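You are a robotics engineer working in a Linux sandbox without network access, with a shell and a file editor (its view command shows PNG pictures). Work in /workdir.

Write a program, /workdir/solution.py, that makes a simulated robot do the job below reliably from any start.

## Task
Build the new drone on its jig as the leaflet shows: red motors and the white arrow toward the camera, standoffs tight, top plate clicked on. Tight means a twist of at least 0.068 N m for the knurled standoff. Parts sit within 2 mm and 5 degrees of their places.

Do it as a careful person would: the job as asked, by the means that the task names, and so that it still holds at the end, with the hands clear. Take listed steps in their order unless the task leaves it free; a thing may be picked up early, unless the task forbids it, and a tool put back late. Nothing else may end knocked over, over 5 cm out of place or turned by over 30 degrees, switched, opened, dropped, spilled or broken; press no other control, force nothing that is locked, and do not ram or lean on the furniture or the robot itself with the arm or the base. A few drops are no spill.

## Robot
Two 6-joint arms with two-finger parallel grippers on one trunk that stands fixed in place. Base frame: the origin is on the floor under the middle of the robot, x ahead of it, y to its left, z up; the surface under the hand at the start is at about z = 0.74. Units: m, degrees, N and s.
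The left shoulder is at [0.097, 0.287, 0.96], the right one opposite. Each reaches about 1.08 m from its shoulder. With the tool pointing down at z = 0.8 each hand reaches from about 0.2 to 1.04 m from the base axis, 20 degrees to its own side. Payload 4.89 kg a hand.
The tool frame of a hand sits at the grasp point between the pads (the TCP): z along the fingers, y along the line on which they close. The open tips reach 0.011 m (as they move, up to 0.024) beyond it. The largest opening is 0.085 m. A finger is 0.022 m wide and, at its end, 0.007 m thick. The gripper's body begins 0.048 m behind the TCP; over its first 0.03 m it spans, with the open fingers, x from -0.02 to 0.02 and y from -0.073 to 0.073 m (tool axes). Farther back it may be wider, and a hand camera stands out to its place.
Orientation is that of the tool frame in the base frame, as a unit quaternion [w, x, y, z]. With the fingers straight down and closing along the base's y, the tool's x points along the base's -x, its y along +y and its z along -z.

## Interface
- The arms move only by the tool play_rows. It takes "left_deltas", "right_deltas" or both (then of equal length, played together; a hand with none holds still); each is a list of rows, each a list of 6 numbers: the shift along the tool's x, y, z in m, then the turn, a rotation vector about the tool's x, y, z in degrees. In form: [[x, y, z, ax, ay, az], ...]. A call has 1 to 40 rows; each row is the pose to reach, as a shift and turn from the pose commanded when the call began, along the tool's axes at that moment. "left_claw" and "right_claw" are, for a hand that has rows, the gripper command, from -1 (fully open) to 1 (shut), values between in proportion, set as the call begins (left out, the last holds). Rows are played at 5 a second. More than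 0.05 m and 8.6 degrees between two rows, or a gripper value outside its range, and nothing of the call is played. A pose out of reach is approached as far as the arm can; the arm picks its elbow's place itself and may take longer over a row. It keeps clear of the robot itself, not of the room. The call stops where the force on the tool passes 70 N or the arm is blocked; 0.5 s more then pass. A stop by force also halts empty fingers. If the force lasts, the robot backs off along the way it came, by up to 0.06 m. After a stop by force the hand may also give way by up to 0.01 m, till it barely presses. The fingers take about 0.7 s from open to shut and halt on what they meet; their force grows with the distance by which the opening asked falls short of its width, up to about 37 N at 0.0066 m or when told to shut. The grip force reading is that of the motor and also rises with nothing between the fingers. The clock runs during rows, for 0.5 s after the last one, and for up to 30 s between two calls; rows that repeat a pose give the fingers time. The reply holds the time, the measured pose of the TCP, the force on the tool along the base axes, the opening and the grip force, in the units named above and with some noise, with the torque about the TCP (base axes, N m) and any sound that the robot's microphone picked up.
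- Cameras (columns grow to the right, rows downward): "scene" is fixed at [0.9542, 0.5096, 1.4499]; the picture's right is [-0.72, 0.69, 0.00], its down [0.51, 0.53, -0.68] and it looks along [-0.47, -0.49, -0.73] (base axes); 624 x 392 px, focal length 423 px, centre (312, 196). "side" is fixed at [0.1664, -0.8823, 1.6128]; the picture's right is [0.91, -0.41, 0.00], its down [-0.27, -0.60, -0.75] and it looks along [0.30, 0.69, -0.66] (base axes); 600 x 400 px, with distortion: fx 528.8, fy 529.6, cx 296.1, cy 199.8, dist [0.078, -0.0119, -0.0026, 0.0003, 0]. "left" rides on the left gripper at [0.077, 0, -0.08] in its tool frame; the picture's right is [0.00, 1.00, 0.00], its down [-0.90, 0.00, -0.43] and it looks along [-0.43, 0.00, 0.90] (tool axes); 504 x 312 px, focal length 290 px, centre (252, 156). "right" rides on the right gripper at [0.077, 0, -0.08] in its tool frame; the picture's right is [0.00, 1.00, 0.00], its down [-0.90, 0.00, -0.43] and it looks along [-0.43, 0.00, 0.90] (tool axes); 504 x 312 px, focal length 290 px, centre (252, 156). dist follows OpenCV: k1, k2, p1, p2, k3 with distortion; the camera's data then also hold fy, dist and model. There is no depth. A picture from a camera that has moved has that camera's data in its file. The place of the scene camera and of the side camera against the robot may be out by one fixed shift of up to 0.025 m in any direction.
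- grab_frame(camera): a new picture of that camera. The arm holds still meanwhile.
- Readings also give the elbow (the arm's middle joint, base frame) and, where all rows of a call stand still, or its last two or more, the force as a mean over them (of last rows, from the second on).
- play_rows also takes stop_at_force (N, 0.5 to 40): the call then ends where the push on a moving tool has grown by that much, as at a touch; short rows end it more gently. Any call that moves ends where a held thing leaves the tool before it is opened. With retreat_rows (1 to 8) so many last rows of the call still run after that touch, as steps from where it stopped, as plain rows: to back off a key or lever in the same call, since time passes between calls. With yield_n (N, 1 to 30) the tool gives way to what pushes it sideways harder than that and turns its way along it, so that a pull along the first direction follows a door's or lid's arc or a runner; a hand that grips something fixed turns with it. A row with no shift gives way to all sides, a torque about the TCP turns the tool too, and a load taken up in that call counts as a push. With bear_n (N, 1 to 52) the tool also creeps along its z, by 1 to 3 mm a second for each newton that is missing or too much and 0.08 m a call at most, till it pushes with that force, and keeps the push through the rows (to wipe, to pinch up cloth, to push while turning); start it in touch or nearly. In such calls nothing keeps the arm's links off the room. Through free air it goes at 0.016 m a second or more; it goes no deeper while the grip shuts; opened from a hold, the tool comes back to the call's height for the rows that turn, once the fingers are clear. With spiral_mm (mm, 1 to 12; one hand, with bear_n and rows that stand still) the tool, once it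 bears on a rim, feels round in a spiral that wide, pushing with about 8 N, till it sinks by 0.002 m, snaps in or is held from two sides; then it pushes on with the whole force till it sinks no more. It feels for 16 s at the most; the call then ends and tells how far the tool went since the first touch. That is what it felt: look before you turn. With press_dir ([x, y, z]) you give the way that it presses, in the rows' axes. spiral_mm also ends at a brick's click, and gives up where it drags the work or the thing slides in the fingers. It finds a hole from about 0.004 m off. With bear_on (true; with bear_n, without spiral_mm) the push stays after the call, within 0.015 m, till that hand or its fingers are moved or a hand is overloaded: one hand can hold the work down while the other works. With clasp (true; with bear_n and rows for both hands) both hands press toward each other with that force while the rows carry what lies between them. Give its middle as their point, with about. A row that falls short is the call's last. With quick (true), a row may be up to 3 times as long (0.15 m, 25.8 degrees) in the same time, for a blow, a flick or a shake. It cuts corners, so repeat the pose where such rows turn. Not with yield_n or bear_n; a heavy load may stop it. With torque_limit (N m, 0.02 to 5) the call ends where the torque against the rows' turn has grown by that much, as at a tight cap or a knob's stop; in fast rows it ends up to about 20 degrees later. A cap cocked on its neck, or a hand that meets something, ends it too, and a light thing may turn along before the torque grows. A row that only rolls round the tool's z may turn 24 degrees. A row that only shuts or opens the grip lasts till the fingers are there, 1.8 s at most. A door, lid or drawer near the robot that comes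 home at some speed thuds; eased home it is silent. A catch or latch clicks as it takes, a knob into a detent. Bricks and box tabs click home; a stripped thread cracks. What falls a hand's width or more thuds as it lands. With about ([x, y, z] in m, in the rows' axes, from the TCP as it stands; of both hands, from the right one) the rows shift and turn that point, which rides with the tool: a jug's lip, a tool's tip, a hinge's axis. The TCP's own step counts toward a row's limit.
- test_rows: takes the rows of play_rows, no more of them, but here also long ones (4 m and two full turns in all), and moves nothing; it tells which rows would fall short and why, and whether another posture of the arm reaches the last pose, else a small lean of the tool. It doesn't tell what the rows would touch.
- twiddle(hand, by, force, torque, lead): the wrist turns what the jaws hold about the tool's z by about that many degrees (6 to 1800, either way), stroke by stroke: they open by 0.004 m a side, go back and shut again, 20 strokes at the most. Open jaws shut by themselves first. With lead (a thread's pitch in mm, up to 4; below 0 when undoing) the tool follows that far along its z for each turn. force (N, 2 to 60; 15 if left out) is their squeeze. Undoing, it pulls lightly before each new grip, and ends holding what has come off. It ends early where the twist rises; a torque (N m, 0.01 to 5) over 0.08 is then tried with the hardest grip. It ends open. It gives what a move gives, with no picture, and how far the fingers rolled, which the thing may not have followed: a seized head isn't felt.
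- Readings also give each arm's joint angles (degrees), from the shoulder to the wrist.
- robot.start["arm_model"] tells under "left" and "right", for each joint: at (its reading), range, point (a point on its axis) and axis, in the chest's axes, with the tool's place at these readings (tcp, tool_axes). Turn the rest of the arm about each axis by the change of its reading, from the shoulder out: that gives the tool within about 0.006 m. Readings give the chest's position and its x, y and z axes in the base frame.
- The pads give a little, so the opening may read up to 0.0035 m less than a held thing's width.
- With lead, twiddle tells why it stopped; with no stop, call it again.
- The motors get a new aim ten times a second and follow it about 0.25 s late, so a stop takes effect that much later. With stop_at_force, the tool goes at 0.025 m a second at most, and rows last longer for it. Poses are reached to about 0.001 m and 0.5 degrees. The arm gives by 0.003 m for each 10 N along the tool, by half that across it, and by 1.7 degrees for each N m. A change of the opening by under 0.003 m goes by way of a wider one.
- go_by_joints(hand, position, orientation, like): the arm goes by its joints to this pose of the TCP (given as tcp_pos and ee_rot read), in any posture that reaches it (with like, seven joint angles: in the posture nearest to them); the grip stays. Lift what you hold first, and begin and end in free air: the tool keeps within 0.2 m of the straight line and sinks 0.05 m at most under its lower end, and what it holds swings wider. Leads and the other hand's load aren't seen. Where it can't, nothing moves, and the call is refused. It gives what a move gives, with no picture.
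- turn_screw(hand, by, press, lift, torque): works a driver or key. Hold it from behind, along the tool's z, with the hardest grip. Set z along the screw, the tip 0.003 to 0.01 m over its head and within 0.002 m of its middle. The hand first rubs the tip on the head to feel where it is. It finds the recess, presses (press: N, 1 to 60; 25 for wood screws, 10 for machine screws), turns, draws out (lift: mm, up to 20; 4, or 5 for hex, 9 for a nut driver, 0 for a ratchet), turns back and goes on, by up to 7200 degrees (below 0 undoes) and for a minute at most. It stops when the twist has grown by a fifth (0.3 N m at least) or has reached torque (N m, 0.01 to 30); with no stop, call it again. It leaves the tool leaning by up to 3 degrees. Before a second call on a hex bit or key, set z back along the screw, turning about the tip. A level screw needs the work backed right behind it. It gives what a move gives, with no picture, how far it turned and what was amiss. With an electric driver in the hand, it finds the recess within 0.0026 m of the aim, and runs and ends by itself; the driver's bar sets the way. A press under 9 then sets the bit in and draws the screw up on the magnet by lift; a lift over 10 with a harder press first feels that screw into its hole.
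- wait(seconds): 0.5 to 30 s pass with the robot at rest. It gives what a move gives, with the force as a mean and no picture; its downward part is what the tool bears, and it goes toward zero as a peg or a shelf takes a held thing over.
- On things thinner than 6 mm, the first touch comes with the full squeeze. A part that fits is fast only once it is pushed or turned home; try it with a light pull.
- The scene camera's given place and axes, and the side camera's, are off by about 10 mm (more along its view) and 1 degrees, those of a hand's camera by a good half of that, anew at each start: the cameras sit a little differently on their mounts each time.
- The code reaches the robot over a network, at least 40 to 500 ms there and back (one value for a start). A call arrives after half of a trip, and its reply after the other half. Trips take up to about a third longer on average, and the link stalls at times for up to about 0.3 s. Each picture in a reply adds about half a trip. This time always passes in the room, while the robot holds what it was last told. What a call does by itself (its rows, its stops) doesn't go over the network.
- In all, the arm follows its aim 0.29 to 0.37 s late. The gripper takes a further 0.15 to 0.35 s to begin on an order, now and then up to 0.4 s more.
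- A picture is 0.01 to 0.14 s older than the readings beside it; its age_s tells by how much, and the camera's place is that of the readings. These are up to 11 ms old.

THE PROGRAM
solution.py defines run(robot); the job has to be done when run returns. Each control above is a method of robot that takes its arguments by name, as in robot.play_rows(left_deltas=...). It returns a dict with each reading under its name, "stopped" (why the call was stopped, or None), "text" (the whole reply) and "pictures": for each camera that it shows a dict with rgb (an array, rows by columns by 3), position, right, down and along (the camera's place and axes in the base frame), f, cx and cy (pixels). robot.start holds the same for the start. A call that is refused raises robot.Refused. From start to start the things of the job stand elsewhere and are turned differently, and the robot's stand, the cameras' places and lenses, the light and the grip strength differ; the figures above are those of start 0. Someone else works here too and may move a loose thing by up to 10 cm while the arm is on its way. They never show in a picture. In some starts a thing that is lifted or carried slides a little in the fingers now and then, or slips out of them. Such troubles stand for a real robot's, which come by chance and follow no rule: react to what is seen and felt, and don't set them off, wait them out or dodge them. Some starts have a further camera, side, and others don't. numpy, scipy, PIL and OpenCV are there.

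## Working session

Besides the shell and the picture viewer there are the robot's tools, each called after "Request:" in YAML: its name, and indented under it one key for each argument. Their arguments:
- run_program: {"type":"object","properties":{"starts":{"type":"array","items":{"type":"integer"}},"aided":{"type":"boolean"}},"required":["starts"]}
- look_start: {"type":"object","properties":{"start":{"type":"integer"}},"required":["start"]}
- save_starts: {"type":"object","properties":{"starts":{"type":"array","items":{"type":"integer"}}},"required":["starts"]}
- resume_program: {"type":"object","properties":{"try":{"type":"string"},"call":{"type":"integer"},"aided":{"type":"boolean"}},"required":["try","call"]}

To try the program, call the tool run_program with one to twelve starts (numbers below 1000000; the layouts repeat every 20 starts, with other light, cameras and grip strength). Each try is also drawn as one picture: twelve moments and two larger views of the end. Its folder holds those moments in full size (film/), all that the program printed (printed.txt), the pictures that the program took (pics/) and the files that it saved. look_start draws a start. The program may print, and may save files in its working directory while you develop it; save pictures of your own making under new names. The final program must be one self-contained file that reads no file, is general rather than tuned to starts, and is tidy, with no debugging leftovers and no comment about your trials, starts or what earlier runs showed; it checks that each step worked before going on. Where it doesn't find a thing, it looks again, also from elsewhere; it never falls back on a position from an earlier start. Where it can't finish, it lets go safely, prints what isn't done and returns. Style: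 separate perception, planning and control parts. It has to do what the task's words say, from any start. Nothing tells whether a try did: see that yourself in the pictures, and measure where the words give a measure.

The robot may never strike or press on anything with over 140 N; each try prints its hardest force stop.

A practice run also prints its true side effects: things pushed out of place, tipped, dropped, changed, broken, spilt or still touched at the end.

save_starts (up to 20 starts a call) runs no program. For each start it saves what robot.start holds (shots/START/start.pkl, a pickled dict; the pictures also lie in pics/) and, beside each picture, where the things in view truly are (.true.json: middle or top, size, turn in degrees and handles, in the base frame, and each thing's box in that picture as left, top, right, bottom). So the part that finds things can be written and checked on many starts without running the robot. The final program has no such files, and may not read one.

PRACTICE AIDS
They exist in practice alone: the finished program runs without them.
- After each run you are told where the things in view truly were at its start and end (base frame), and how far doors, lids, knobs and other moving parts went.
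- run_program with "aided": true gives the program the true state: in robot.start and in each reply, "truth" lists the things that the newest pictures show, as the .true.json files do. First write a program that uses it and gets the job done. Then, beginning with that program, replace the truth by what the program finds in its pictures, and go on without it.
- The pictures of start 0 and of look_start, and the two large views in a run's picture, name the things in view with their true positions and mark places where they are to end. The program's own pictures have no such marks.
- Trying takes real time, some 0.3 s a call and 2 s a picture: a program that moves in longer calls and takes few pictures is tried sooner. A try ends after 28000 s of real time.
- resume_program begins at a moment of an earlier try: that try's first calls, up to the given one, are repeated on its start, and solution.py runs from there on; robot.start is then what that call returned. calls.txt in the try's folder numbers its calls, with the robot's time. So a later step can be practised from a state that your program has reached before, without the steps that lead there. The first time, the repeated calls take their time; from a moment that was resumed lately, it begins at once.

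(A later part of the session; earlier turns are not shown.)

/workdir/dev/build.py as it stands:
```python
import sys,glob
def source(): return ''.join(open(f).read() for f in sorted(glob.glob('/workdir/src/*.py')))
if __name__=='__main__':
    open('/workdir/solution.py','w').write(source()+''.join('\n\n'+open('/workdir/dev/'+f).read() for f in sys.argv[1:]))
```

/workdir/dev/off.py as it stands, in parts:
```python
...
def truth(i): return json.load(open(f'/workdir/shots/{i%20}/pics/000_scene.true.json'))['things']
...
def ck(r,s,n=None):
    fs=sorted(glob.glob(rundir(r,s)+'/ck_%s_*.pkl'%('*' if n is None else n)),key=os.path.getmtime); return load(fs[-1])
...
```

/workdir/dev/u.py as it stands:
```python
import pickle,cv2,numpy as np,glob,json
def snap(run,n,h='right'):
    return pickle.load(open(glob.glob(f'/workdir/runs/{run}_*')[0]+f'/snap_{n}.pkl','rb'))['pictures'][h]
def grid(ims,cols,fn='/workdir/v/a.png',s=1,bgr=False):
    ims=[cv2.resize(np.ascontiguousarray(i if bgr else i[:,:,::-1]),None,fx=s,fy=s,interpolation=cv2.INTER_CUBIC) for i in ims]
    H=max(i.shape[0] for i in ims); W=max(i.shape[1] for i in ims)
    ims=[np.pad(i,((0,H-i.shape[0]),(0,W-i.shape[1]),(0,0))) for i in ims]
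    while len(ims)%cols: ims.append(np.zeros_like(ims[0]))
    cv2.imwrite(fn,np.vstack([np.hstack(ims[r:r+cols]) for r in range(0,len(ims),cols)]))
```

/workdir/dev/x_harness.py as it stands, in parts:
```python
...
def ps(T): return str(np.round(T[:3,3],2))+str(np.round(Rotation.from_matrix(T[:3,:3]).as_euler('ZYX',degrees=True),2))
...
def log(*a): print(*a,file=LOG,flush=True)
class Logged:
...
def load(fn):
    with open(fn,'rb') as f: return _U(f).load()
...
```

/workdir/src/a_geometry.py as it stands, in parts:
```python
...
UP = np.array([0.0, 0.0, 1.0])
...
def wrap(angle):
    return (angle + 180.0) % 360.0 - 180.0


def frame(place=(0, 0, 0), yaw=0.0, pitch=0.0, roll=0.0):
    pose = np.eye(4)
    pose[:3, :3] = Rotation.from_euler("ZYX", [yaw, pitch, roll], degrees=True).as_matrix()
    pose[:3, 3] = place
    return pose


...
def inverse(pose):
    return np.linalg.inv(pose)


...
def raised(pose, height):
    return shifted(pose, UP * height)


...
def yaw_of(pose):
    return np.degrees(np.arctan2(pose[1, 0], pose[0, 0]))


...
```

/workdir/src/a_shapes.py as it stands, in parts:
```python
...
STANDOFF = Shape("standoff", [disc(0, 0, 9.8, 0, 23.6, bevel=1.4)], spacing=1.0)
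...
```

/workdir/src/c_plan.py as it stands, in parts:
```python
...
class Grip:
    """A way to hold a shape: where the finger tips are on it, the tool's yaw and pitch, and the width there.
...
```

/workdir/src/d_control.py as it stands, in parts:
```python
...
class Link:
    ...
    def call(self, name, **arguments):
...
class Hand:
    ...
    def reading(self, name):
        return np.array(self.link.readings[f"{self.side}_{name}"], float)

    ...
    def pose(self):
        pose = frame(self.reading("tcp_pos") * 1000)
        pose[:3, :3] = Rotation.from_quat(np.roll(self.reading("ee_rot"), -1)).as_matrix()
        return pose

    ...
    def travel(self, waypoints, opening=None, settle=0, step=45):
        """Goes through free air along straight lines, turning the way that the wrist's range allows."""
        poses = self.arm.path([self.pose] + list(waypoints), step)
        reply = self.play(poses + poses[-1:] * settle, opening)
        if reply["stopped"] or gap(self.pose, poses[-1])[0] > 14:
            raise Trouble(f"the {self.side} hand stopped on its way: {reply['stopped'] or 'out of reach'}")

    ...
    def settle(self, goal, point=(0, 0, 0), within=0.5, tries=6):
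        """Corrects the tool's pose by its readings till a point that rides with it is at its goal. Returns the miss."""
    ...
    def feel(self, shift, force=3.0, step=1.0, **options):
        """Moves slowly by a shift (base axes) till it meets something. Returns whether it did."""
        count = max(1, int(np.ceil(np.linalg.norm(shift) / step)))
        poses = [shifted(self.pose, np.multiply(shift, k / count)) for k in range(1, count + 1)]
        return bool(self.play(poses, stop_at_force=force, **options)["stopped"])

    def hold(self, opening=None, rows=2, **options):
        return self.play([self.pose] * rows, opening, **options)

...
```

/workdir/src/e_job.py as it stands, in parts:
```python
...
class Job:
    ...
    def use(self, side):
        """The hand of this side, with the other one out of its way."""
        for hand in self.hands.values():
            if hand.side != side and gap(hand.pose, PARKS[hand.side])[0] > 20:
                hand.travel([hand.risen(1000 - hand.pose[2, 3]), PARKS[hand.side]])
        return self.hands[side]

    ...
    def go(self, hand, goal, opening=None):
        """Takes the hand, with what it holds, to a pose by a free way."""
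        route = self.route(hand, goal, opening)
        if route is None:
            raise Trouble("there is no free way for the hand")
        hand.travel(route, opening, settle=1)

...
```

```bash
cd /workdir; cat src/a_shapes.py; cat src/b_scene.py
```

```text
# ======================================================================================
# Shapes. A part's z = 0 is its underside. The jig's x points from the camera to the tail.
# ======================================================================================
TABLE, LEAFLET_WIDTH = 740.0, 420.0
STUD, POST, MOTOR, STUD_HOLE = 21.1, 10.0, 112.6, 29.9
BOARD_TOP, SEAT, PLATE, BAR, CLAMP = 7.9, 23.4, 2.6, 4.4, 2.6


def jig_shape():
    blocks = [Block(0, 0, 207.3, 207.3, 0.2, BOARD_TOP, edges="tbvc"),
              Block(0, 0, 31.4, 31.4, BOARD_TOP, SEAT, edges="tbvc")]
    wall = dict(r=0.5, bevel=2.7, edges="t")
    for end, width in ((-1, 39.7), (1, 48.8)):
        blocks += [Block(end * 67.4, 0, 22.2, width, BOARD_TOP, SEAT, edges="tbvc"),
                   Block(end * 76.2, 0, 4.6, width, SEAT, 30.3, **wall)]
        blocks += [Block(end * 68.6, side * (width - 4.6) / 2, 19.8, 4.6, SEAT, 30.3, **wall) for side in (-1, 1)]
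    for yaw in (45, 135, -135, -45):
        turn = frame(yaw=yaw)
        blocks.append(Block(*apply(turn, (110.1, 0, 0))[:2], 19.6, 41.3, BOARD_TOP, SEAT + PLATE, yaw=yaw, edges="tbvc"))
        blocks += [Block(*apply(turn, (111.8, side * 18.3, 0))[:2], 13.8, 4.6, SEAT + PLATE, 31.7, yaw=yaw, **wall) for side in (-1, 1)]
    return Shape("jig", blocks, [ring(sx * 20, sy * 96, 6.8, 8.1) for sx, sy in CORNERS], spacing=3)


def bottom_shape():
    blocks = [Block(0, 0, 56.2, 56.2, 0, PLATE, r=4.5), Block(-36.2, 0, 72.4, 26.2, 0, PLATE, r=2.5),
              Block(36.2, 0, 72.4, 36.2, 0, PLATE, r=2.5), Block(-56.5, 0, 17.2, 21.4, PLATE, 24.2, r=1.4, bevel=1.4),
              Block(58.2, 0.6, 8.2, 15.2, PLATE, 18, r=1.5), Block(-69, 0, 8, 13, 7, 20, edges="")]
    blocks += [disc(sx * STUD, sy * STUD, 3.9, PLATE, 17.6, bevel=0.8, edges="tv") for sx, sy in CORNERS]
    blocks += [disc(sx * POST, sy * POST, 2.7, PLATE, 5.5, edges="") for sx, sy in CORNERS]
    return Shape("bottom plate", blocks)


def arm_shape(name):
    blocks = [Block(60.5, 0, 104.4, 13, 0, BAR, r=1.8), disc(MOTOR, 0, 28.7, 0, BAR),
              disc(MOTOR, 0, 27.6, BAR, 25, bevel=2.4, edges="tv"), disc(MOTOR, 0, 4.9, 25, 38.9, bevel=0.5, edges="tv"),
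              Block(74.3, 0, 11.2, 13, BAR, 6.3, edges="t")]
    return Shape(name, blocks, [ring(13.9, 0, 3.0, BAR), ring(STUD_HOLE, 0, 4.6, BAR)])


def clamp_shape():
    blocks = [Block(0, 0, 56, 56, 0, CLAMP, r=4.3, edges="tc")]
    blocks += [disc(sx * POST, sy * POST, 5.3, CLAMP, 4.9) for sx, sy in CORNERS]
    blocks += [disc(sx * POST, sy * POST, 3.0, 4.9, 14.8, bevel=0.6, edges="tv") for sx, sy in CORNERS]
    return Shape("clamp plate", blocks, [ring(sx * STUD, sy * STUD, 4.85, CLAMP) for sx, sy in CORNERS])


def controller_shape():
    blocks = [Block(0, 0, 27.7, 27.7, 9.4, 10.9, r=2.1, edges="tc"), Block(0, 0, 27.7, 27.7, 0, 1.6, r=2.1, edges="b"),
              Block(0, 0, 26, 26, 1.6, 9.4, edges="")]
    arrow = [(-12.2, 0), (-1.7, -7.4), (-1.7, -2.65), (10.3, -2.65), (10.3, 2.65), (-1.7, 2.65), (-1.7, 7.4)]
    return Shape("flight controller", blocks, [painted(arrow, 10.9)] + [ring(sx * POST, sy * POST, 3.8, 10.9) for sx, sy in CORNERS])


def top_shape():
    blocks = [Block(0, 0, 55.8, 55.8, 7.2, 9, r=5.2), Block(0, 0, 86, 29.9, 7.2, 9, r=3.5),
              Block(0, 0, 28.8, 23.2, 9, 23, r=1.4, bevel=1.4)]
    blocks += [disc(sx * STUD, sy * STUD, 14, 0.4, 7.2, edges="bv") for sx, sy in CORNERS]
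    return Shape("top plate", blocks)


def tip_reach(width):
    """How far the finger tips reach beyond the TCP at this opening."""
    return np.sqrt(57.5 ** 2 - (width / 2 - 5.7) ** 2) - 33


@functools.cache
def finger_shape(width):
    tip, blocks = tip_reach(width), []
    for side in (-1, 1):
        blocks += [Block(0, side * (width / 2 + 3.75), 22, 7.5, tip - 38, tip, edges=""),
                   Block(0, side * (width / 2 + 10), 17, 7, tip - 38, tip - 5, edges=""),
                   Block(0, side * (width / 2 + 14), 39, 34, tip - 60, tip - 37, edges="")]
    return Shape("fingers", blocks)


NOMINAL_MOUNT = frame((77, 0, -80), pitch=-25.5) @ frame(yaw=90)
JIG, BOTTOM, CLAMP_PLATE, CONTROLLER, TOP = jig_shape(), bottom_shape(), clamp_shape(), controller_shape(), top_shape()
RED_ARM, BLUE_ARM = arm_shape("red motor arm"), arm_shape("blue motor arm")
STANDOFF = Shape("standoff", [disc(0, 0, 9.8, 0, 23.6, bevel=1.4)], spacing=1.0)
CAMERA_BOX = Shape("camera box", [Block(0, 0, 47.6, 47.6, 0, 20, edges="tbvc")], spacing=3)

# The holders that belong to the jig, in its frame.
HOLDERS = [Shape("rack", [Block(-175, 60, 27.5, 143.5, 0, 5.7, edges="tbvc")]
                 + [disc(-175, y, 3.5, 5.7, 14, edges="tv") for y in (6, 42, 78, 114)], spacing=3),
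           Shape("stand", [Block(-110, 245, 123.8, 47.6, 0, 3, edges="tbvc")]
                 + [Block(x, 245, 11.6, 47.6, 3, 11.8, edges="tvc") for x in (-160, -60)], spacing=3),
           Shape("block", [Block(-160, -245, 31.4, 31.4, 0, 11.8, edges="tbvc")], spacing=3)]

# The gripper's body with its camera, and the wrist, in the tool's frame.
WRIST = Shape("wrist", [Block(0, 0, 40, 146, -78, -48, edges=""), disc(0, 0, 90, -200, -78, edges=""), disc(0, 0, 124, -330, -200, edges=""),
                        Block(-30, 0, 64, 60, -150, -58, edges=""), Block(69, 0, 74, 66, -115, -62, edges="")], skin_spacing=14)


def lies(thing):
    return thing.shape is STANDOFF and tilt_of(thing.pose) > 45


def end_unevenness(pose, end, view, others):
    """How far the middle of one end of a standoff is from an evenly shaded face. Infinite where it is hidden."""
    spots = np.array([(x, y, 1) for x, y in itertools.product(np.arange(-2, 2.1, 0.5), repeat=2) if np.hypot(x, y) < 2.4])
    points = apply(pose, spots * (1, 1, end))
    if not view.shows(points, others).all():
        return np.inf
    tones = cv2.remap(view.balanced[..., :2].sum(2), view.project(points)[None].astype(np.float32), None, cv2.INTER_LINEAR)[0]
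    return np.std(tones - spots @ np.linalg.lstsq(spots, tones, rcond=None)[0]) / max(tones.mean(), 1)


class Load(Thing):
    """A part in the fingers, with its pose in the tool's frame.

    One picture says little about depth and lean. These are taken from the moment of gripping,
    and changed only where a later picture shows that the part has slid.
    """

    def __init__(self, shape, pose, view, width):
        super().__init__(shape, pose)
        self.width, self.pivot = width, UP * (tip_reach(width) - 5)
        self.score, self.pose = self.fit(pose, view.in_hand(), pinned=True)
        self.unpinned = self.fit(self.pose, view.in_hand())[1]

    def fit(self, pose, view, pinned=False):
        """The score and the pose of the fit that begins at this pose."""
        firmness = (3, 1, 0.03, 0.05, 0.05, 0.01 if self.shape is STANDOFF else 2) if pinned else (3, 1, 3, 0.3, 3, 0.3)
        pose = fit_pose(self.shape, pose, [view], (5, 4, 3, 2, 2), firmness=firmness)
        return agreement(self.shape, pose, [view])[0], pose

    def follow(self, view):
        """Corrects the pose from a new picture. Returns whether the picture bears it out."""
        view = view.in_hand()
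        score, now = self.fit(self.unpinned, view)
        if score < 0.8 * self.score:
            slides = itertools.product((0, -4, 4), (0, 5), range(-14, 15, 7), [0] if self.shape is STANDOFF else range(-12, 13, 4))
            starts = [shifted(turned_about(self.unpinned, self.pivot, (0, lean, yaw)), (x, 0, z)) for x, z, lean, yaw in slides]
            _, now = max((self.fit(start, view) for start in starts), key=lambda fit: fit[0])
        slide = now @ inverse(self.unpinned)
        kept, slid = (self.fit(pose, view, pinned=True) for pose in (self.pose, slide @ self.pose))
        sunk = (apply(slide, self.pivot) - self.pivot)[2]
        if slid[0] > kept[0] + 0.1 or not -2 < sunk < 1.3 or np.linalg.norm(turn_of(slide)) > 3.5:
            kept, self.unpinned = slid, now
        score, self.pose = kept
        return score > 0.62 * self.score


class Scene:
    """What stands where: the jig and its fixed company, the loose parts, and the parts built in."""

    def __init__(self, jig, views):
        self.jig, self.table = jig, jig[2, 3]
        self.fixed = [Thing(JIG, jig)] + find_holders(jig, views) + find_slopes(views, self.table)
        self.loose, self.built, self.last_seen = [], [], {}

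    def things(self, *but):
        return [thing for thing in self.fixed + self.loose + self.built if thing not in but]

    def missing(self, shape):
        return KINDS[shape].count - sum(thing.shape is shape for thing in self.loose + self.built)

    def over_the_jig(self, thing):
        return np.abs(apply(inverse(self.jig), thing.middle)[:2]).max() < JIG.blocks[0].half[0]

    def add_found(self, shapes, views):
        """Searches the views for things of these shapes, and keeps as many as are missing."""
        for thing in find_things([KINDS[shape] for shape in shapes], views, self.table, self.fixed + self.built, self.loose + self.built):
            if thing.shape is CAMERA_BOX:
                self.fixed.append(thing)
            elif self.missing(thing.shape) > 0:
                self.loose.append(thing)

    def measure(self, thing, views):
        """Corrects a loose thing's pose from close views. Returns whether it is there; if not, it is sought in them."""
        others = self.things(thing)
        seen = rated(thing.shape, refine(thing.shape, thing.pose, views, (8, 5, 3, 2, 2, 2), others), views, others)
        self.last_seen[thing.shape] = thing.middle
        if seen.score < 0.6:
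            found = find_things([KINDS[thing.shape]], views, self.table, self.fixed + self.built, [t for t in others if t not in self.fixed])
            if seen.score < 0.45 or (found and found[0].score > seen.score + 0.1):
                self.loose.remove(thing)
                self.loose += found[:1]
                return False
        thing.pose = seen.pose
        return True

    def track_frame(self, views):
        """Corrects the pose of the plates that carry the other parts; they have some play in the jig."""
        for plate in self.built:
            if plate.shape in (BOTTOM, CLAMP_PLATE):
                others = self.things(plate)
                pose = fit_pose(plate.shape, plate.pose, views, (3, 2, 2), others, (0.3, 0.3, 0.3, 0.05, 0.05, 0.3))
                score, count = agreement(plate.shape, pose, views, others)
                if score > 0.5 and count > 100:
                    plate.pose = pose
```

```bash
cd /workdir; for s in 42 50 53 41; do echo == $s; grep -E '^X|^TIGHT' runs/019_start$s/log.txt | cut -c1-260 | head -34; done; grep -m3 twiddle runs/019_start42/log.txt | cut -c1-700
```

```text
== 42
X tw {'by': 1800, 'force': 15, 'torque': 0.1, 'lead': 0.5} 1070.0 None
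X tw {'by': 1800, 'force': 15, 'torque': 0.1, 'lead': 0.5} 436.0 the twist at the wrist rose to the torque asked for
X seat0 yaw [(-156.0, 0.786, 0)]
X probe g 22.8 [-0.01  0.03  0.  ] | 3.1 [ 0.04  0.04 -0.02] | 7.9 [ 0.01  0.02 -0.01] | 15.8 [ 0.03  0.03 -0.01]
X fwd yaw [(-156.0, 0.786, 0)]
X probe g 23.3 [ 0.01  0.02 -0.01] | -1.5 [-0.02  0.03  0.04] | -2.4 [0.   0.03 0.02] | -4.2 [-0.03  0.03  0.  ] | -7.2 [-0.01 -0.01 -0.01] | -12.2 [-0.01 -0.03  0.03]
X undo yaw [(-155.0, 0.786, 0)]
X tw {'by': 120, 'force': 15, 'torque': 0.1} 120.0 None
X again yaw [(-158.0, 0.786, 0)]
TIGHT 1506.0
X tw {'by': 1800, 'force': 15, 'torque': 0.1, 'lead': 0.5} 1040.0 None
X tw {'by': 1800, 'force': 15, 'torque': 0.1, 'lead': 0.5} 438.0 the twist at the wrist rose to the torque asked for
X seat1 yaw [(-74.0, 0.786, 0)]
X tw {'by': 60, 'force': 15, 'torque': 0.1} 60.0 None
X 0.1 yaw [(-75.0, 0.786, 0)]
X tw {'by': 60, 'force': 15, 'torque': 0.2} 60.0 None
X 0.2 yaw [(-76.0, 0.786, 0)]
TIGHT 1478.0
X tw {'by': 1800, 'force': 15, 'torque': 0.1, 'lead': 0.5} 1120.0 None
X tw {'by': 1800, 'force': 15, 'torque': 0.1, 'lead': 0.5} 657.0 None
X tw {'by': 1800, 'force': 15, 'torque': 0.1, 'lead': 0.5} 245.0 the twist at the wrist rose to the torque asked for
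X seat2 yaw [(-142.0, 0.786, 0)]
X tw {'by': 60, 'force': 60, 'torque': 0.12} 60.0 None
X hard yaw [(-143.0, 0.786, 0)]
X probe g 22.8 [0.02 0.05 0.03] | 2.7 [0.   0.   0.02] | 7.6 [ 0.03 -0.02  0.01] | 15.6 [ 0.01 -0.03  0.02]
X fwd yaw [(-143.0, 0.786, 0)]
TIGHT 2022.0
X tw {'by': 1800, 'force': 15, 'torque': 0.1, 'lead': 0.5} 1200.0 None
X tw {'by': 1800, 'force': 15, 'torque': 0.1, 'lead': 0.5} 421.0 None
X tw {'by': 1800, 'force': 15, 'torque': 0.1, 'lead': 0.5} 181.0 the twist at the wrist rose to the torque asked for
X seat3 yaw [(-162.0, 0.786, 0)]
X probe g 22.6 [ 0.02 -0.03  0.  ] | 2.9 [-0.01  0.01  0.02] | 7.7 [0.01 0.01 0.  ] | 15.8 [0.   0.05 0.  ]
X fwd yaw [(-163.0, 0.786, 0)]
X tw {'by': 60, 'force': 15, 'torque': 0.3} 60.0 None
== 50
X tw {'by': 1800, 'force': 15, 'torque': 0.1, 'lead': 0.5} 1060.0 None
X tw {'by': 1800, 'force': 15, 'torque': 0.1, 'lead': 0.5} 720.0 None
X tw {'by': 1800, 'force': 15, 'torque': 0.1, 'lead': 0.5} 407.0 None
X tw {'by': 1800, 'force': 15, 'torque': 0.1, 'lead': 0.5} 471.0 None
X seat0 yaw [(-29.0, 0.786, 0)]
X probe g 24.2 [-0.01  0.02  0.03] | 2.9 [0.02 0.06 0.04] | 8.1 [0.02 0.04 0.05] | 8.1 [0.05 0.04 0.06]
X fwd yaw [(-29.0, 0.786, 0)]
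X probe g 25.4 [-0.02  0.    0.03] | -1.1 [ 0.   -0.01 -0.01] | -2.2 [-0.01 -0.02  0.02] | -3.7 [-0.02  0.03  0.01] | -6.7 [-0.02 -0.01  0.01] | -11.8 [ 0.02 -0.02 -0.01]
X undo yaw [(-28.0, 0.786, 0)]
X tw {'by': 120, 'force': 15, 'torque': 0.1} 120.0 None
X again yaw [(-29.0, 0.786, 0)]
TIGHT 2658.0
X tw {'by': 1800, 'force': 15, 'torque': 0.1, 'lead': 0.5} 1030.0 None
X tw {'by': 1800, 'force': 15, 'torque': 0.1, 'lead': 0.5} 582.0 the twist at the wrist rose to the torque asked for
X seat1 yaw [(73.0, 0.786, 0)]
X tw {'by': 60, 'force': 15, 'torque': 0.1} 60.0 None
X 0.1 yaw [(72.0, 0.786, 0)]
X tw {'by': 60, 'force': 15, 'torque': 0.2} 60.0 None
X 0.2 yaw [(70.0, 0.786, 0)]
TIGHT 1612.0
X tw {'by': 1800, 'force': 15, 'torque': 0.1, 'lead': 0.5} 1110.0 None
X tw {'by': 1800, 'force': 15, 'torque': 0.1, 'lead': 0.5} 542.0 the twist at the wrist rose to the torque asked for
X seat2 yaw [(-17.0, 0.786, 0)]
X tw {'by': 60, 'force': 60, 'torque': 0.12} 60.0 None
X hard yaw [(-18.0, 0.786, 0)]
X probe g 24.4 [-0.03 -0.01  0.03] | 2.9 [0.05 0.06 0.06] | 8.0 [0.02 0.02 0.01] | 16.2 [-0.01  0.04 -0.01]
X fwd yaw [(-19.0, 0.786, 0)]
TIGHT 1652.0
X tw {'by': 1800, 'force': 15, 'torque': 0.1, 'lead': 0.5} 1030.0 None
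X tw {'by': 1800, 'force': 15, 'torque': 0.1, 'lead': 0.5} 427.0 the twist at the wrist rose to the torque asked for
X seat3 yaw [(-101.0, 0.786, 0)]
X probe g 24.8 [0.   0.04 0.06] | 2.9 [0.03 0.07 0.01] | 7.9 [ 0.05  0.05 -0.01] | 16.0 [ 0.03 -0.02 -0.03]
X fwd yaw [(-102.0, 0.786, 0)]
X tw {'by': 60, 'force': 15, 'torque': 0.3} 60.0 None
== 53
X tw {'by': 1800, 'force': 15, 'torque': 0.1, 'lead': 0.5} 1070.0 None
X tw {'by': 1800, 'force': 15, 'torque': 0.1, 'lead': 0.5} 492.0 None
X tw {'by': 1800, 'force': 15, 'torque': 0.1, 'lead': 0.5} 650.0 None
X tw {'by': 1800, 'force': 15, 'torque': 0.1, 'lead': 0.5} 397.0 None
X seat0 yaw [(-137.0, 0.786, 0)]
X probe g 27.3 [-0.04 -0.01  0.01] | 2.6 [0.04 0.05 0.06] | 7.9 [0.04 0.   0.03] | 15.6 [0.03 0.03 0.04]
X fwd yaw [(-138.0, 0.786, 0)]
X probe g 26.7 [-0.02 -0.01 -0.01] | -1.1 [-0.03  0.    0.03] | -2.2 [-0.02 -0.03  0.02] | -4.1 [ 0.   -0.02 -0.04] | -6.8 [ 0.03  0.02 -0.03] | -11.8 [ 0.03 -0.02 -0.01]
X undo yaw [(-135.0, 0.786, 0)]
X tw {'by': 120, 'force': 15, 'torque': 0.1} 41.0 the twist at the wrist rose to the torque asked for
X again yaw [(-137.0, 0.786, 0)]
TIGHT 2609.0
X tw {'by': 1800, 'force': 15, 'torque': 0.1, 'lead': 0.5} 1040.0 None
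X tw {'by': 1800, 'force': 15, 'torque': 0.1, 'lead': 0.5} 597.0 None
X tw {'by': 1800, 'force': 15, 'torque': 0.1, 'lead': 0.5} 514.0 the twist at the wrist rose to the torque asked for
X seat1 yaw [(110.0, 0.786, 0)]
X tw {'by': 60, 'force': 15, 'torque': 0.1} 60.0 None
X 0.1 yaw [(110.0, 0.786, 0)]
X tw {'by': 60, 'force': 15, 'torque': 0.2} 60.0 None
X 0.2 yaw [(109.0, 0.786, 0)]
TIGHT 2151.0
X tw {'by': 1800, 'force': 15, 'torque': 0.1, 'lead': 0.5} 1120.0 None
X tw {'by': 1800, 'force': 15, 'torque': 0.1, 'lead': 0.5} 506.0 the twist at the wrist rose to the torque asked for
X seat2 yaw [(-70.0, 0.786, 0)]
X tw {'by': 60, 'force': 60, 'torque': 0.12} 60.0 None
X hard yaw [(-71.0, 0.786, 0)]
X probe g 26.6 [ 0.01 -0.01  0.02] | 2.9 [0.06 0.01 0.05] | 7.7 [-0.02  0.    0.02] | 15.8 [ 0.03 -0.01  0.03]
X fwd yaw [(-72.0, 0.786, 0)]
TIGHT 1626.0
X tw {'by': 1800, 'force': 15, 'torque': 0.1, 'lead': 0.5} 1040.0 None
X tw {'by': 1800, 'force': 15, 'torque': 0.1, 'lead': 0.5} 597.0 None
X tw {'by': 1800, 'force': 15, 'torque': 0.1, 'lead': 0.5} 650.0 None
X tw {'by': 1800, 'force': 15, 'torque': 0.1, 'lead': 0.5} 334.0 None
X seat3 yaw [(148.0, 0.786, 0)]
== 41
X tw {'by': 1800, 'force': 15, 'torque': 0.1, 'lead': 0.5} 1120.0 None
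X tw {'by': 1800, 'force': 15, 'torque': 0.1, 'lead': 0.5} 307.0 the twist at the wrist rose to the torque asked for
X seat0 yaw [(-104.0, 0.786, 0)]
X probe g 43.8 [ 0.   -0.01 -0.03] | 2.9 [0.06 0.1  0.03] | 7.9 [0.04 0.04 0.01] | 15.4 [0.06 0.05 0.03]
X fwd yaw [(-115.0, 0.786, 0)]
X probe g 43.9 [ 0.01 -0.03 -0.01] | -1.1 [0.   0.02 0.  ] | -2.1 [-0.01  0.01 -0.02] | -3.8 [-0.01 -0.03  0.01] | -6.8 [-0.01 -0.02 -0.03] | -11.9 [-0.01 -0.02  0.  ]
X undo yaw [(-104.0, 0.786, 0)]
X tw {'by': 120, 'force': 15, 'torque': 0.1} 1.0 the twist at the wrist rose to the torque asked for
X again yaw [(-109.0, 0.786, 0)]
TIGHT 1427.0
X tw {'by': 1800, 'force': 15, 'torque': 0.1, 'lead': 0.5} 1040.0 None
X tw {'by': 1800, 'force': 15, 'torque': 0.1, 'lead': 0.5} 410.0 the twist at the wrist rose to the torque asked for
X seat1 yaw [(-79.0, 0.786, 0)]
X tw {'by': 60, 'force': 15, 'torque': 0.1} 1.0 the twist at the wrist rose to the torque asked for
X 0.1 yaw [(-83.0, 0.786, 0)]
X tw {'by': 60, 'force': 15, 'torque': 0.2} 60.0 None
X 0.2 yaw [(-89.0, 0.786, 0)]
TIGHT 1450.0
X tw {'by': 1800, 'force': 15, 'torque': 0.1, 'lead': 0.5} 1070.0 None
X tw {'by': 1800, 'force': 15, 'torque': 0.1, 'lead': 0.5} 362.0 the twist at the wrist rose to the torque asked for
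X seat2 yaw [(71.0, 0.786, 0)]
X tw {'by': 60, 'force': 60, 'torque': 0.12} 1.0 the twist at the wrist rose to the torque asked for
X hard yaw [(64.0, 0.786, 0)]
X probe g 43.5 [ 0.   -0.01 -0.02] | 2.8 [0.03 0.09 0.07] | 7.5 [0.05 0.04 0.05] | 15.7 [ 0.07  0.05 -0.01]
X fwd yaw [(62.0, 0.786, 0)]
TIGHT 1432.0
X tw {'by': 1800, 'force': 15, 'torque': 0.1, 'lead': 0.5} 990.0 None
X tw {'by': 1800, 'force': 15, 'torque': 0.1, 'lead': 0.5} 462.0 the twist at the wrist rose to the torque asked for
X seat3 yaw [(109.0, 0.786, 0)]
X probe g 43.3 [-0.01  0.01  0.  ] | 2.5 [0.07 0.06 0.05] | 7.7 [0.03 0.06 0.06] | 15.9 [0.04 0.02 0.01]
X fwd yaw [(105.0, 0.786, 0)]
X tw {'by': 60, 'force': 15, 'torque': 0.3} 60.0 None
X 0.3 yaw [(104.0, 0.786, 0)]
TIGHT 1452.0
  #310 584s r twiddle {'by': 1800, 'force': 15, 'torque': 0.1, 'lead': 0.5} [717.5 -28.9 814.3] F [-0.3, -0.1, -0.4] w15.9 g0   1070.0
  #311 645s r twiddle {'by': 1800, 'force': 15, 'torque': 0.1, 'lead': 0.5} [717.2 -29.1 814. ] F [-0.3, 1.0, -0.3] w15.9 g0 the twist at the wrist rose to the torque asked for  436.0
  #361 716s r twiddle {'by': 120, 'force': 15, 'torque': 0.1} [717.7 -29.  814.6] F [0.3, -0.2, 0.5] w15.9 g0   120.0
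```

```bash
cd /workdir; ls runs/019_start42 | head -40; grep -n CHECKPOINT runs/019_start42/log.txt; grep -n CHECKPOINT runs/019_start41/log.txt | sed -n 7,9p; sed -n 1,3p runs/019_start42/calls.txt; grep -n -B3 -A8 'CHECK standoff' runs/019_start42/log.txt | head -30 | cut -c1-200; cat dev/off.py; grep -n "^def \|^class \|^[A-Z_]* =" src/a_geometry.py src/c_kin.py src/b_*.py
```

```text
calls.txt
ck_134_237.4.pkl
ck_183_318.0.pkl
ck_214_372.1.pkl
ck_255_433.2.pkl
ck_287_486.8.pkl
ck_371_728.1.pkl
ck_412_919.5.pkl
ck_469_1194.2.pkl
ck_529_1447.8.pkl
ck_53_108.2.pkl
ck_560_1499.3.pkl
ck_595_1548.1.pkl
ck_97_179.4.pkl
film
film.png
log.txt
pics
printed.txt
solution.py
v
67:CHECKPOINT 53 survey
128:CHECKPOINT 97 step
178:CHECKPOINT 134 step
243:CHECKPOINT 183 step
286:CHECKPOINT 214 step
343:CHECKPOINT 255 step
389:CHECKPOINT 287 step
496:CHECKPOINT 371 step
558:CHECKPOINT 412 step
637:CHECKPOINT 469 step
720:CHECKPOINT 529 step
765:CHECKPOINT 560 step
813:CHECKPOINT 595 step
363:CHECKPOINT 265 step
473:CHECKPOINT 351 step
535:CHECKPOINT 392 step
1 2.0 s play_rows
2 4.2 s play_rows
3 4.3 s grab_frame
490-  #370 grab_frame right
491-frame [ 0.24 -0.23 24.19][-0.56  0.02  0.16] [-0.13 -0.16 31.4 ][-0.27 -0.1   0.45]
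492-measure standoff [21.67 20.36 33.5 ][39.88  0.    0.  ] -> True [21.3  20.79 33.55][39.88 -0.    0.  ] [0.84, 0.88, 0.92]
493:CHECK standoff True [0.27 0.05 0.  ]
494-STEP 7 True cpu 5
495-  #371 728s r wait {'seconds': 0.5} [705.8 -37.6 848.6] F [0.6, -0.2, -0.5] w85.2 g0   
496-CHECKPOINT 371 step
497-  #372 734s r rows20  [ 399.4 -521.9 1051.2] F [0.0, 0.1, -0.5] w85.2 g0   
498-  #373 738s l rows14 {'claw': -1.0} [670.1  85.7 829.5] F [0.1, -0.6, 1.0] w85.2 g0   
499-  #374 grab_frame left
500-  #375 740s l rows4 {'claw': -1.0} [674.  189.5 828.9] F [0.4, -0.4, 0.1] w85.2 g0   
501-  #376 grab_frame left
--
552-  #411 grab_frame left
553-frame [-0.09  0.02 24.03][-0.65  0.02  0.16] [-0.34  0.17 31.42][-0.24 -0.11  0.44]
554-measure standoff [-20.65  21.08  33.5 ][-40.56   0.     0.  ] -> True [-20.93  21.54  33.54][-40.56  -0.    -0.  ] [0.87, 0.75, 0.85]
555:CHECK standoff True [0.19 0.04 0.  ]
556-STEP 8 True cpu 4
557-  #412 920s r wait {'seconds': 0.5} [ 399.6 -522.2 1051.3] F [-0.7, 0.6, -0.6] w85.2 g0   
558-CHECKPOINT 412 step
559-  #413 926s l rows17 {'claw': -1.0} [589.2  30.9 827.9] F [-0.7, -0.3, 0.4] w84.6 g0   
560-  #414 grab_frame left
561-  #415 929s l rows4 {'claw': -1.0} [648.6 106.6 828.4] F [0.3, 0.1, -0.2] w84.6 g0   
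562-  #416 grab_frame left
563-  #417 931s l rows3 {'claw': -1.0} [607.3  80.  829.4] F [-0.3, 0.5, -0.9] w84.6 g0   
--
631-  #468 grab_frame left
632-frame [-0.19 -0.15 24.15][-0.56  0.02  0.15] [-0.78  0.01 31.42][-0.26 -0.11  0.44]
633-measure standoff [-21.43 -20.84  33.5 ][79.35  0.    0.  ] -> True [-21.55 -20.83  33.53][79.35 -0.    0.  ] [0.87, 0.83, 0.83]
634:CHECK standoff True [0.22 0.03 0.  ]
import sys,glob,pickle,json,time
sys.path.insert(0,'/workdir/dev')
import build
exec(build.source())
from u import grid
np.set_printoptions(suppress=True,linewidth=200)
def ps(T): return str(np.round(T[:3,3],2))+str(np.round(Rotation.from_matrix(T[:3,:3]).as_euler('ZYX',degrees=True),2))
def truth(i): return json.load(open(f'/workdir/shots/{i%20}/pics/000_scene.true.json'))['things']
def survey(i):
    f=sorted(glob.glob(f'/workdir/runs/*_start{i}/survey.pkl'))
    if not f: return None
    _,J,out=pickle.load(open(f[-1],'rb')); m={'left':Mount(),'right':Mount()}; V=[]
    for side,tag,rgb,tool,T,w in out:
        v=View(dict(rgb=rgb,f=289.5,cx=252.,cy=156.),tool,m[side],w); v.tag,v.side=tag,side; V.append(v)
    return frame(J),m,V
def overlay(items,v,s=3,pad=12,crop=True):
    im=cv2.resize((255*(v.rgb/255.)**0.8).astype('uint8'),None,fx=s,fy=s,interpolation=cv2.INTER_CUBIC); P=[]
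    for shape,pose in items:
        i,w,px,n,t=visible_edges(shape,pose,v); P.append(px)
        for q in px: cv2.circle(im,tuple(np.round(((q+.5)*s-.5)*16).astype(int)),12,(255,0,255),-1,cv2.LINE_AA,4)
    if not crop: return im
    px=np.vstack(P)
    if not len(px): return im[:10,:10]
    a=(np.maximum(px.min(0)-pad,0)*s).astype(int); b=((px.max(0)+pad)*s).astype(int)
    return im[a[1]:b[1],a[0]:b[0]]
def calibrated(i):
    J,m,V=survey(i); k,mp=pickle.load(open('/workdir/dev/cal.pkl','rb'))[i]
    for s in m: m[s].pose=mp[s]
    for s in m: balance_colours(k,[v for v in V if v.side==s and v.tag=='cal'])
    return k,V
HAVE=[i for i in range(20) if glob.glob(f'/workdir/runs/*_start{i}/survey.pkl')]
def crop(v,p,r=45,s=2):
    c=v.project(np.array(p,float)); return cv2.resize(cv2.getRectSubPix(np.ascontiguousarray(v.rgb),(2*r,2*r),tuple(map(float,c))),None,fx=s,fy=s,interpolation=cv2.INTER_CUBIC)
import os
_cwd=os.getcwd(); os.chdir('/tmp'); exec(open('/workdir/dev/x_harness.py').read()); os.chdir(_cwd); ROBOT=None
def rundir(r,s=None): return glob.glob('/workdir/runs/%03d_start%s'%(r,'*' if s is None else s))[0]
def ck(r,s,n=None):
    fs=sorted(glob.glob(rundir(r,s)+'/ck_%s_*.pkl'%('*' if n is None else n)),key=os.path.getmtime); return load(fs[-1])
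def views(r,s,ns=None,job=None):
    """Saved views; with job, they get its calibrated mounts."""
    out=[]
    for f in sorted(glob.glob(rundir(r,s)+'/v/*.pkl'),key=lambda f:int(os.path.basename(f)[:-4])):
        n=int(os.path.basename(f)[:-4])
        if ns is None or n in ns:
            v=load(f); v.n=n; out.append(v)
            v.side=[l for l in open(rundir(r,s)+'/log.txt') if l.startswith('  #%d grab'%n)][0].split()[-1]
            if job: v.mount=job.hands[v.side].mount
    return out
src/a_geometry.py:19:UP = np.array([0.0, 0.0, 1.0])
src/a_geometry.py:22:def unit(v):
src/a_geometry.py:26:def dot(a, b):
src/a_geometry.py:30:def wrap(angle):
src/a_geometry.py:34:def frame(place=(0, 0, 0), yaw=0.0, pitch=0.0, roll=0.0):
src/a_geometry.py:41:def screw(shift, turn):
src/a_geometry.py:48:def inverse(pose):
src/a_geometry.py:52:def apply(pose, points):
src/a_geometry.py:56:def shifted(pose, shift):
src/a_geometry.py:60:def raised(pose, height):
src/a_geometry.py:64:def turn_of(pose):
src/a_geometry.py:68:def yaw_of(pose):
src/a_geometry.py:72:def tilt_of(pose):
src/a_geometry.py:76:def level(pose, z=None):
src/a_geometry.py:80:def gap(a, b):
src/a_geometry.py:86:def turned_about(pose, point, turn):
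src/a_geometry.py:91:class Block:
src/a_geometry.py:174:CORNERS = [(1, 1), (-1, 1), (-1, -1), (1, -1)]
src/a_geometry.py:177:def spread(length, spacing):
src/a_geometry.py:182:def disc(x, y, diameter, z0, z1, **looks):
src/a_geometry.py:186:def ring(x, y, diameter, z):
src/a_geometry.py:193:def painted(corners, z, spacing=1.0):
src/a_geometry.py:204:def mark_rows(points, normals):
src/a_geometry.py:208:class Shape:
src/a_geometry.py:262:class Thing:
src/a_geometry.py:277:def support_height(point, things, table):
src/c_kin.py:6:DOWN = frame(pitch=180)
src/c_kin.py:9:class Kinematics:
src/c_kin.py:72:def looking_at(point, distance, yaw, slant, mount=NOMINAL_MOUNT):
src/b_fit.py:6:class View:
src/b_fit.py:82:class Mount:
src/b_fit.py:89:def visible_edges(shape, pose, view, others=()):
src/b_fit.py:113:def edge_equations(shape, pose, view, reach, others=()):
src/b_fit.py:125:def pose_rows(world, gain, pivot):
src/b_fit.py:130:def robust(offsets, scale):
src/b_fit.py:134:def fit_pose(shape, pose, views, reaches=(5, 4, 3, 2, 2, 2), others=(), firmness=None):
src/b_jig.py:3:def agreement(shape, pose, views, others=()):
src/b_jig.py:11:COLOURS = {"red": [(335, 14, 0.4, 30)], "blue": [(205, 260, 0.36, 20)], "lime": [(66, 100, 0.45, 50)],
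src/b_jig.py:15:def round_kernel(size):
src/b_jig.py:19:def colour_mask(view, colour):
src/b_jig.py:41:def spots(view, colour, z, least, most):
src/b_jig.py:51:def find_jig(view):
src/b_jig.py:67:def calibrate(jig, views):
src/b_jig.py:94:def balance_colours(jig, views):
src/b_jig.py:105:def find_holders(jig, views):
src/b_jig.py:110:def find_slopes(views, table):
src/b_jig.py:141:def board_through(points, table):
src/b_parts.py:3:class Kind:
src/b_parts.py:15:KINDS = {kind.shape: kind for kind in (
src/b_parts.py:26:def anchors(kind, views, table):
src/b_parts.py:47:def best_views(point, views, count=3):
src/b_parts.py:54:def likely_poses(kind, turns, anchor, views, table):
src/b_parts.py:80:def first_guesses(kind, anchor, views, table, fixed):
src/b_parts.py:92:def refine(shape, pose, views, reaches, others=()):
src/b_parts.py:99:def brass_share(pose, views):
src/b_parts.py:106:def rated(shape, pose, views, others):
src/b_parts.py:114:def thing_at(kind, anchor, views, table, fixed):
src/b_parts.py:129:def find_things(kinds, views, table, fixed, known):
src/b_scene.py:3:def lies(thing):
src/b_scene.py:7:def end_unevenness(pose, end, view, others):
src/b_scene.py:17:class Load(Thing):
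src/b_scene.py:53:class Scene:
```

```bash
cd /workdir; cat > dev/x_t2.py <<'EOF'
STEPS=STEPS[:7]
def _yaw(h):
    r=h.link.call('grab_frame',camera=h.side); p=h.pose[:2,3]/1000
    T=r.get('truth') or []; T=T['things'] if isinstance(T,dict) else T
    return [t['yaw'] for t in T if 'standoff' in t['name'] and np.hypot(*(np.array(t['centre'][:2])-p))<0.01]
def _rows(h,angles,**k): return h.link.call('play_rows',**{h.side+'_deltas':[[0,0,0,0,0,float(a)] for a in angles]},**k)
def _stat(m): return '%.3f+-%.3f'%(np.mean(m),np.std(m)/np.sqrt(len(m)))
def _to(h,tool,roll):
    h.hold(17); g=tool@frame(yaw=roll); h.travel([g]); h.settle(g,tries=2)
def _series(h,tool,tag,span):
    _to(h,tool,-span); m=[]
    for k in range(24): _rows(h,[2*(k%2)-1]); m.append(h.reading('moment')[2])
    log('X',tag,'zero',_stat(m),'yaw',_yaw(h))
    for step in (2,5,12):
        m=[]
        while len(m)<20:
            _to(h,tool,-span); h.hold(0); h.hold()
            for k in range(int(2*span/step)): _rows(h,[step]); m.append(h.reading('moment')[2])
        log('X',tag,'step',step,_stat(m),'g',h.reading('gripper_force'),'w %.1f'%h.width,'yaw',_yaw(h),np.round(m,2))
    for rate in (1.5,6):
        out=[]
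        for lim in (0.04,0.06,0.07,0.08,0.09,0.1,0.12):
            _to(h,tool,-span); h.hold(0); h.hold(); p=h.pose
            r=_rows(h,np.arange(rate,2*span+.1,rate),torque_limit=lim)
            out.append((lim,round(-wrap(yaw_of(h.pose)-yaw_of(p))),bool(r['stopped'])))
        log('X',tag,'limit rate',rate,out,'yaw',_yaw(h))
def extra(job):
    s=[t for t in job.scene.built if t.shape is STANDOFF][-1]; h=job.use('right')
    d=s.pose[:2,3]-job.scene.jig[:2,3]; a=np.degrees(np.arctan2(d[1],d[0])); a=min((a,a+180),key=lambda y:abs(wrap(y)))
    def tool(z): return frame(s.pose[:3,3])@Grip((0,0,z),a,9.9).pose
    job.go(h,raised(tool(14.5),50),17); h.travel([raised(tool(14.5),20)],step=10); h.settle(raised(tool(14.5),20)); h.travel([tool(14.5)],step=5)
    out=[]
    for lim in (0.02,0.03,0.04,0.05):
        _to(h,tool(14.5),-30); p=h.pose; r=_rows(h,np.arange(1.5,60.1,1.5),torque_limit=lim); out.append((lim,round(-wrap(yaw_of(h.pose)-yaw_of(p))),bool(r['stopped'])))
    log('X free',out)
    _series(h,tool(14.5),'high',30)
    _to(h,tool(14.5),0); h.feel(-UP*10,4,2); log('X deep',ps(inverse(tool(4.5))@h.pose))
    _series(h,tool(4.5),'deep',20)
    _to(h,tool(4.5),0); h.travel([raised(h.pose,50)],step=10)
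EOF
cat > dev/mock.py <<'EOF'
# smoke test of dev hooks: a robot whose hand simply goes where it is told.  usage: mock.py FILE RUN START CALL
from off import *
job=ck(*map(int,sys.argv[2:5]))
class M:
    class Refused(Exception): pass
    def __init__(s): s.start=dict(job.link.readings); s.pic=pickle.load(open('/workdir/shots/0/start.pkl','rb'))['pictures']
    def r(s,**k): return dict(s.start,text='ok time: 1',stopped=None,pictures=s.pic,truth=truth(0))|k
    def wait(s,seconds): return s.r()
    def grab_frame(s,camera): return s.r()
    def play_rows(s,**k):
        for side,h in job.hands.items():
            if side+'_deltas' in k:
                rows=np.array(k[side+'_deltas']); assert 1<=len(rows)<=40,len(rows)
                p=h.pose@frame(rows[-1,:3]*1000); p[:3,:3]=p[:3,:3]@Rotation.from_rotvec(rows[-1,3:],degrees=True).as_matrix()
                s.start[side+'_tcp_pos']=list(p[:3,3]/1000); s.start[side+'_ee_rot']=list(np.roll(Rotation.from_matrix(p[:3,:3]).as_quat(),1))
        return s.r()
    def twiddle(s,**k): return s.r(**{'fingers rolled':700.,'stopped':'the twist at the wrist rose to the torque asked for'})
os.chdir('/tmp'); ROBOT=Logged(M()); job.link.robot=ROBOT; JOB=job
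exec(open('/workdir/dev/x_job.py').read()); exec(open('/workdir/dev/'+sys.argv[1]).read())
extra(job)
os.system('grep -v "^  #" /tmp/log.txt | cut -c1-200 | head -22; grep -c "^  #" /tmp/log.txt')
EOF
cd dev; python3 mock.py x_t2.py 19 42 371; cd ..; python3 dev/build.py x_harness.py x_job.py x_t2.py
```

```text
X free [(0.02, 60, False), (0.03, 60, False), (0.04, 60, False), (0.05, 60, False)]
X high zero -0.010+-0.000 yaw []
X high step 2 -0.010+-0.000 g 0.0 w 85.2 yaw [] [-0.01 -0.01 -0.01 -0.01 -0.01 -0.01 -0.01 -0.01 -0.01 -0.01 -0.01 -0.01 -0.01 -0.01 -0.01 -0.01 -0.01 -0.01 -0.01 -0.01 -0.01 -0.01 -0.01 -0.01 -0.01 -
X high step 5 -0.010+-0.000 g 0.0 w 85.2 yaw [] [-0.01 -0.01 -0.01 -0.01 -0.01 -0.01 -0.01 -0.01 -0.01 -0.01 -0.01 -0.01 -0.01 -0.01 -0.01 -0.01 -0.01 -0.01 -0.01 -0.01 -0.01 -0.01 -0.01 -0.01]
X high step 12 -0.010+-0.000 g 0.0 w 85.2 yaw [] [-0.01 -0.01 -0.01 -0.01 -0.01 -0.01 -0.01 -0.01 -0.01 -0.01 -0.01 -0.01 -0.01 -0.01 -0.01 -0.01 -0.01 -0.01 -0.01 -0.01]
X high limit rate 1.5 [(0.04, 60, False), (0.06, 60, False), (0.07, 60, False), (0.08, 60, False), (0.09, 60, False), (0.1, 60, False), (0.12, 60, False)] yaw []
X high limit rate 6 [(0.04, 60, False), (0.06, 60, False), (0.07, 60, False), (0.08, 60, False), (0.09, 60, False), (0.1, 60, False), (0.12, 60, False)] yaw []
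X deep [ 0.  0. -0.][-0. -0. -0.]
X deep zero -0.010+-0.000 yaw []
X deep step 2 -0.010+-0.000 g 0.0 w 85.2 yaw [] [-0.01 -0.01 -0.01 -0.01 -0.01 -0.01 -0.01 -0.01 -0.01 -0.01 -0.01 -0.01 -0.01 -0.01 -0.01 -0.01 -0.01 -0.01 -0.01 -0.01]
X deep step 5 -0.010+-0.000 g 0.0 w 85.2 yaw [] [-0.01 -0.01 -0.01 -0.01 -0.01 -0.01 -0.01 -0.01 -0.01 -0.01 -0.01 -0.01 -0.01 -0.01 -0.01 -0.01 -0.01 -0.01 -0.01 -0.01 -0.01 -0.01 -0.01 -0.01]
X deep step 12 -0.010+-0.000 g 0.0 w 85.2 yaw [] [-0.01 -0.01 -0.01 -0.01 -0.01 -0.01 -0.01 -0.01 -0.01 -0.01 -0.01 -0.01 -0.01 -0.01 -0.01 -0.01 -0.01 -0.01 -0.01 -0.01 -0.01]
X deep limit rate 1.5 [(0.04, 39, False), (0.06, 39, False), (0.07, 39, False), (0.08, 39, False), (0.09, 39, False), (0.1, 39, False), (0.12, 39, False)] yaw []
X deep limit rate 6 [(0.04, 36, False), (0.06, 36, False), (0.07, 36, False), (0.08, 36, False), (0.09, 36, False), (0.1, 36, False), (0.12, 36, False)] yaw []
437
```

Request:
resume_program:
  try: "019_start42"
  call: 371
  aided: true

```text
start 42: the program crashed; ended at 606 s after 0 calls; force stops 0; side effects: none; picture: runs/020_start42/film.png
truly, at the start (base frame, m): bottom plate middle [0.524, 0.185, 0.764], turned -116.0 degrees; red motor arm middle [0.598, -0.356, 0.76], turned 137.0 degrees; red motor arm middle [0.815, 0.16, 0.76], turned -75.0 degrees; blue motor arm middle [0.707, 0.167, 0.76], turned -95.0 degrees; blue motor arm middle [0.73, -0.278, 0.76], turned -105.0 degrees; clamp plate middle [0.485, -0.272, 0.747], turned -89.0 degrees; flight controller middle [0.568, -0.102, 0.745], turned -80.0 degrees; knurled standoff middle [0.522, -0.15, 0.752], turned 179.0 degrees; knurled standoff middle [0.642, 0.227, 0.752], turned 159.0 degrees; knurled standoff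 middle [0.607, 0.079, 0.752], turned 164.0 degrees; knurled standoff middle [0.657, 0.139, 0.752], turned -19.0 degrees; top plate middle [0.615, -0.2, 0.751], turned -132.0 degrees; camera box middle [0.606, 0.325, 0.75], turned -85.0 degrees; brown flat box right front ear middle [0.558, 0.443, 0.741], turned to -0.0 degrees (shut 90.0, open 0.0); brown flat box right side middle [0.655, 0.443, 0.741], turned to -0.0 degrees (shut 90.0, open 0.0); brown flat box right back ear middle [0.75, 0.443, 0.741], turned to 0.0 degrees (shut 90.0, open 0.0)
truly, at the end (base frame, m): bottom plate middle [0.696, -0.05, 0.776], turned -90.0 degrees; red motor arm middle [0.649, -0.002, 0.787], turned 135.0 degrees; red motor arm middle [0.635, -0.114, 0.792], turned -137.0 degrees; blue motor arm middle [0.759, -0.064, 0.758], turned -23.0 degrees; blue motor arm middle [0.781, -0.031, 0.763], turned 18.0 degrees; clamp plate middle [0.485, -0.272, 0.747], turned -89.0 degrees; flight controller middle [0.568, -0.102, 0.745], turned -80.0 degrees; knurled standoff middle [0.522, -0.15, 0.752], turned 179.0 degrees; knurled standoff middle [0.642, 0.227, 0.752], turned 159.0 degrees; knurled standoff middle [0.607, 0.079, 0.752], turned 164.0 degrees; knurled standoff middle [0.657, 0.139, 0.752], turned -19.0 degrees; top plate middle [0.615, -0.2, 0.751], turned -132.0 degrees; drone leaflet middle [1.014, -0.103, 0.873], turned -75.0 degrees; brown flat box inner wall middle [0.503, 0.55, 0.741], turned to -0.0 degrees (shut 90.0, open 0.0); brown flat box wall top middle [0.531, 0.55, 0.741], turned to -0.0 degrees (shut 90.0, open 0.0); brown flat box front wall middle [0.559, 0.55, 0.741], turned to -0.0 degrees (shut 90.0, open 0.0)
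truly, parts that move: brown flat box right front ear turns from 90 (shut) to 0 (open) degrees: -0 at the start, -0 to -0 on the way, -0 at the end; brown flat box right side turns from 90 (shut) to 0 (open) degrees: -0 at the start, -0 to -0 on the way, -0 at the end; brown flat box right back ear turns from 90 (shut) to 0 (open) degrees: 0 at the start, 0 to 0 on the way, 0 at the end; brown flat box inner wall turns from 90 (shut) to 0 (open) degrees: -0 at the start, -0 to -0 on the way, -0 at the end; brown flat box wall top turns from 90 (shut) to 0 (open) degrees: -0 at the start, -0 to -0 on the way, -0 at the end; brown flat box front wall turns from 90 (shut) to 0 (open) degrees: -0 at the start, -0 to -0 on the way, -0 at the end; brown flat box right lid wing turns from 90 (shut) to 0 (open) degrees: 0 at the start, 0 to 0 on the way, 0 at the end
Traceback (most recent call last):
  File "solution.py", line 1791, in run
    JOB=job=begin(robot)
            ~~~~~^^^^^^^
  File "solution.py", line 1744, in begin
    f=c[0][-1]; log('match',miss(f),robot.start['time'])
      ~^^^
IndexError: list index out of range
```

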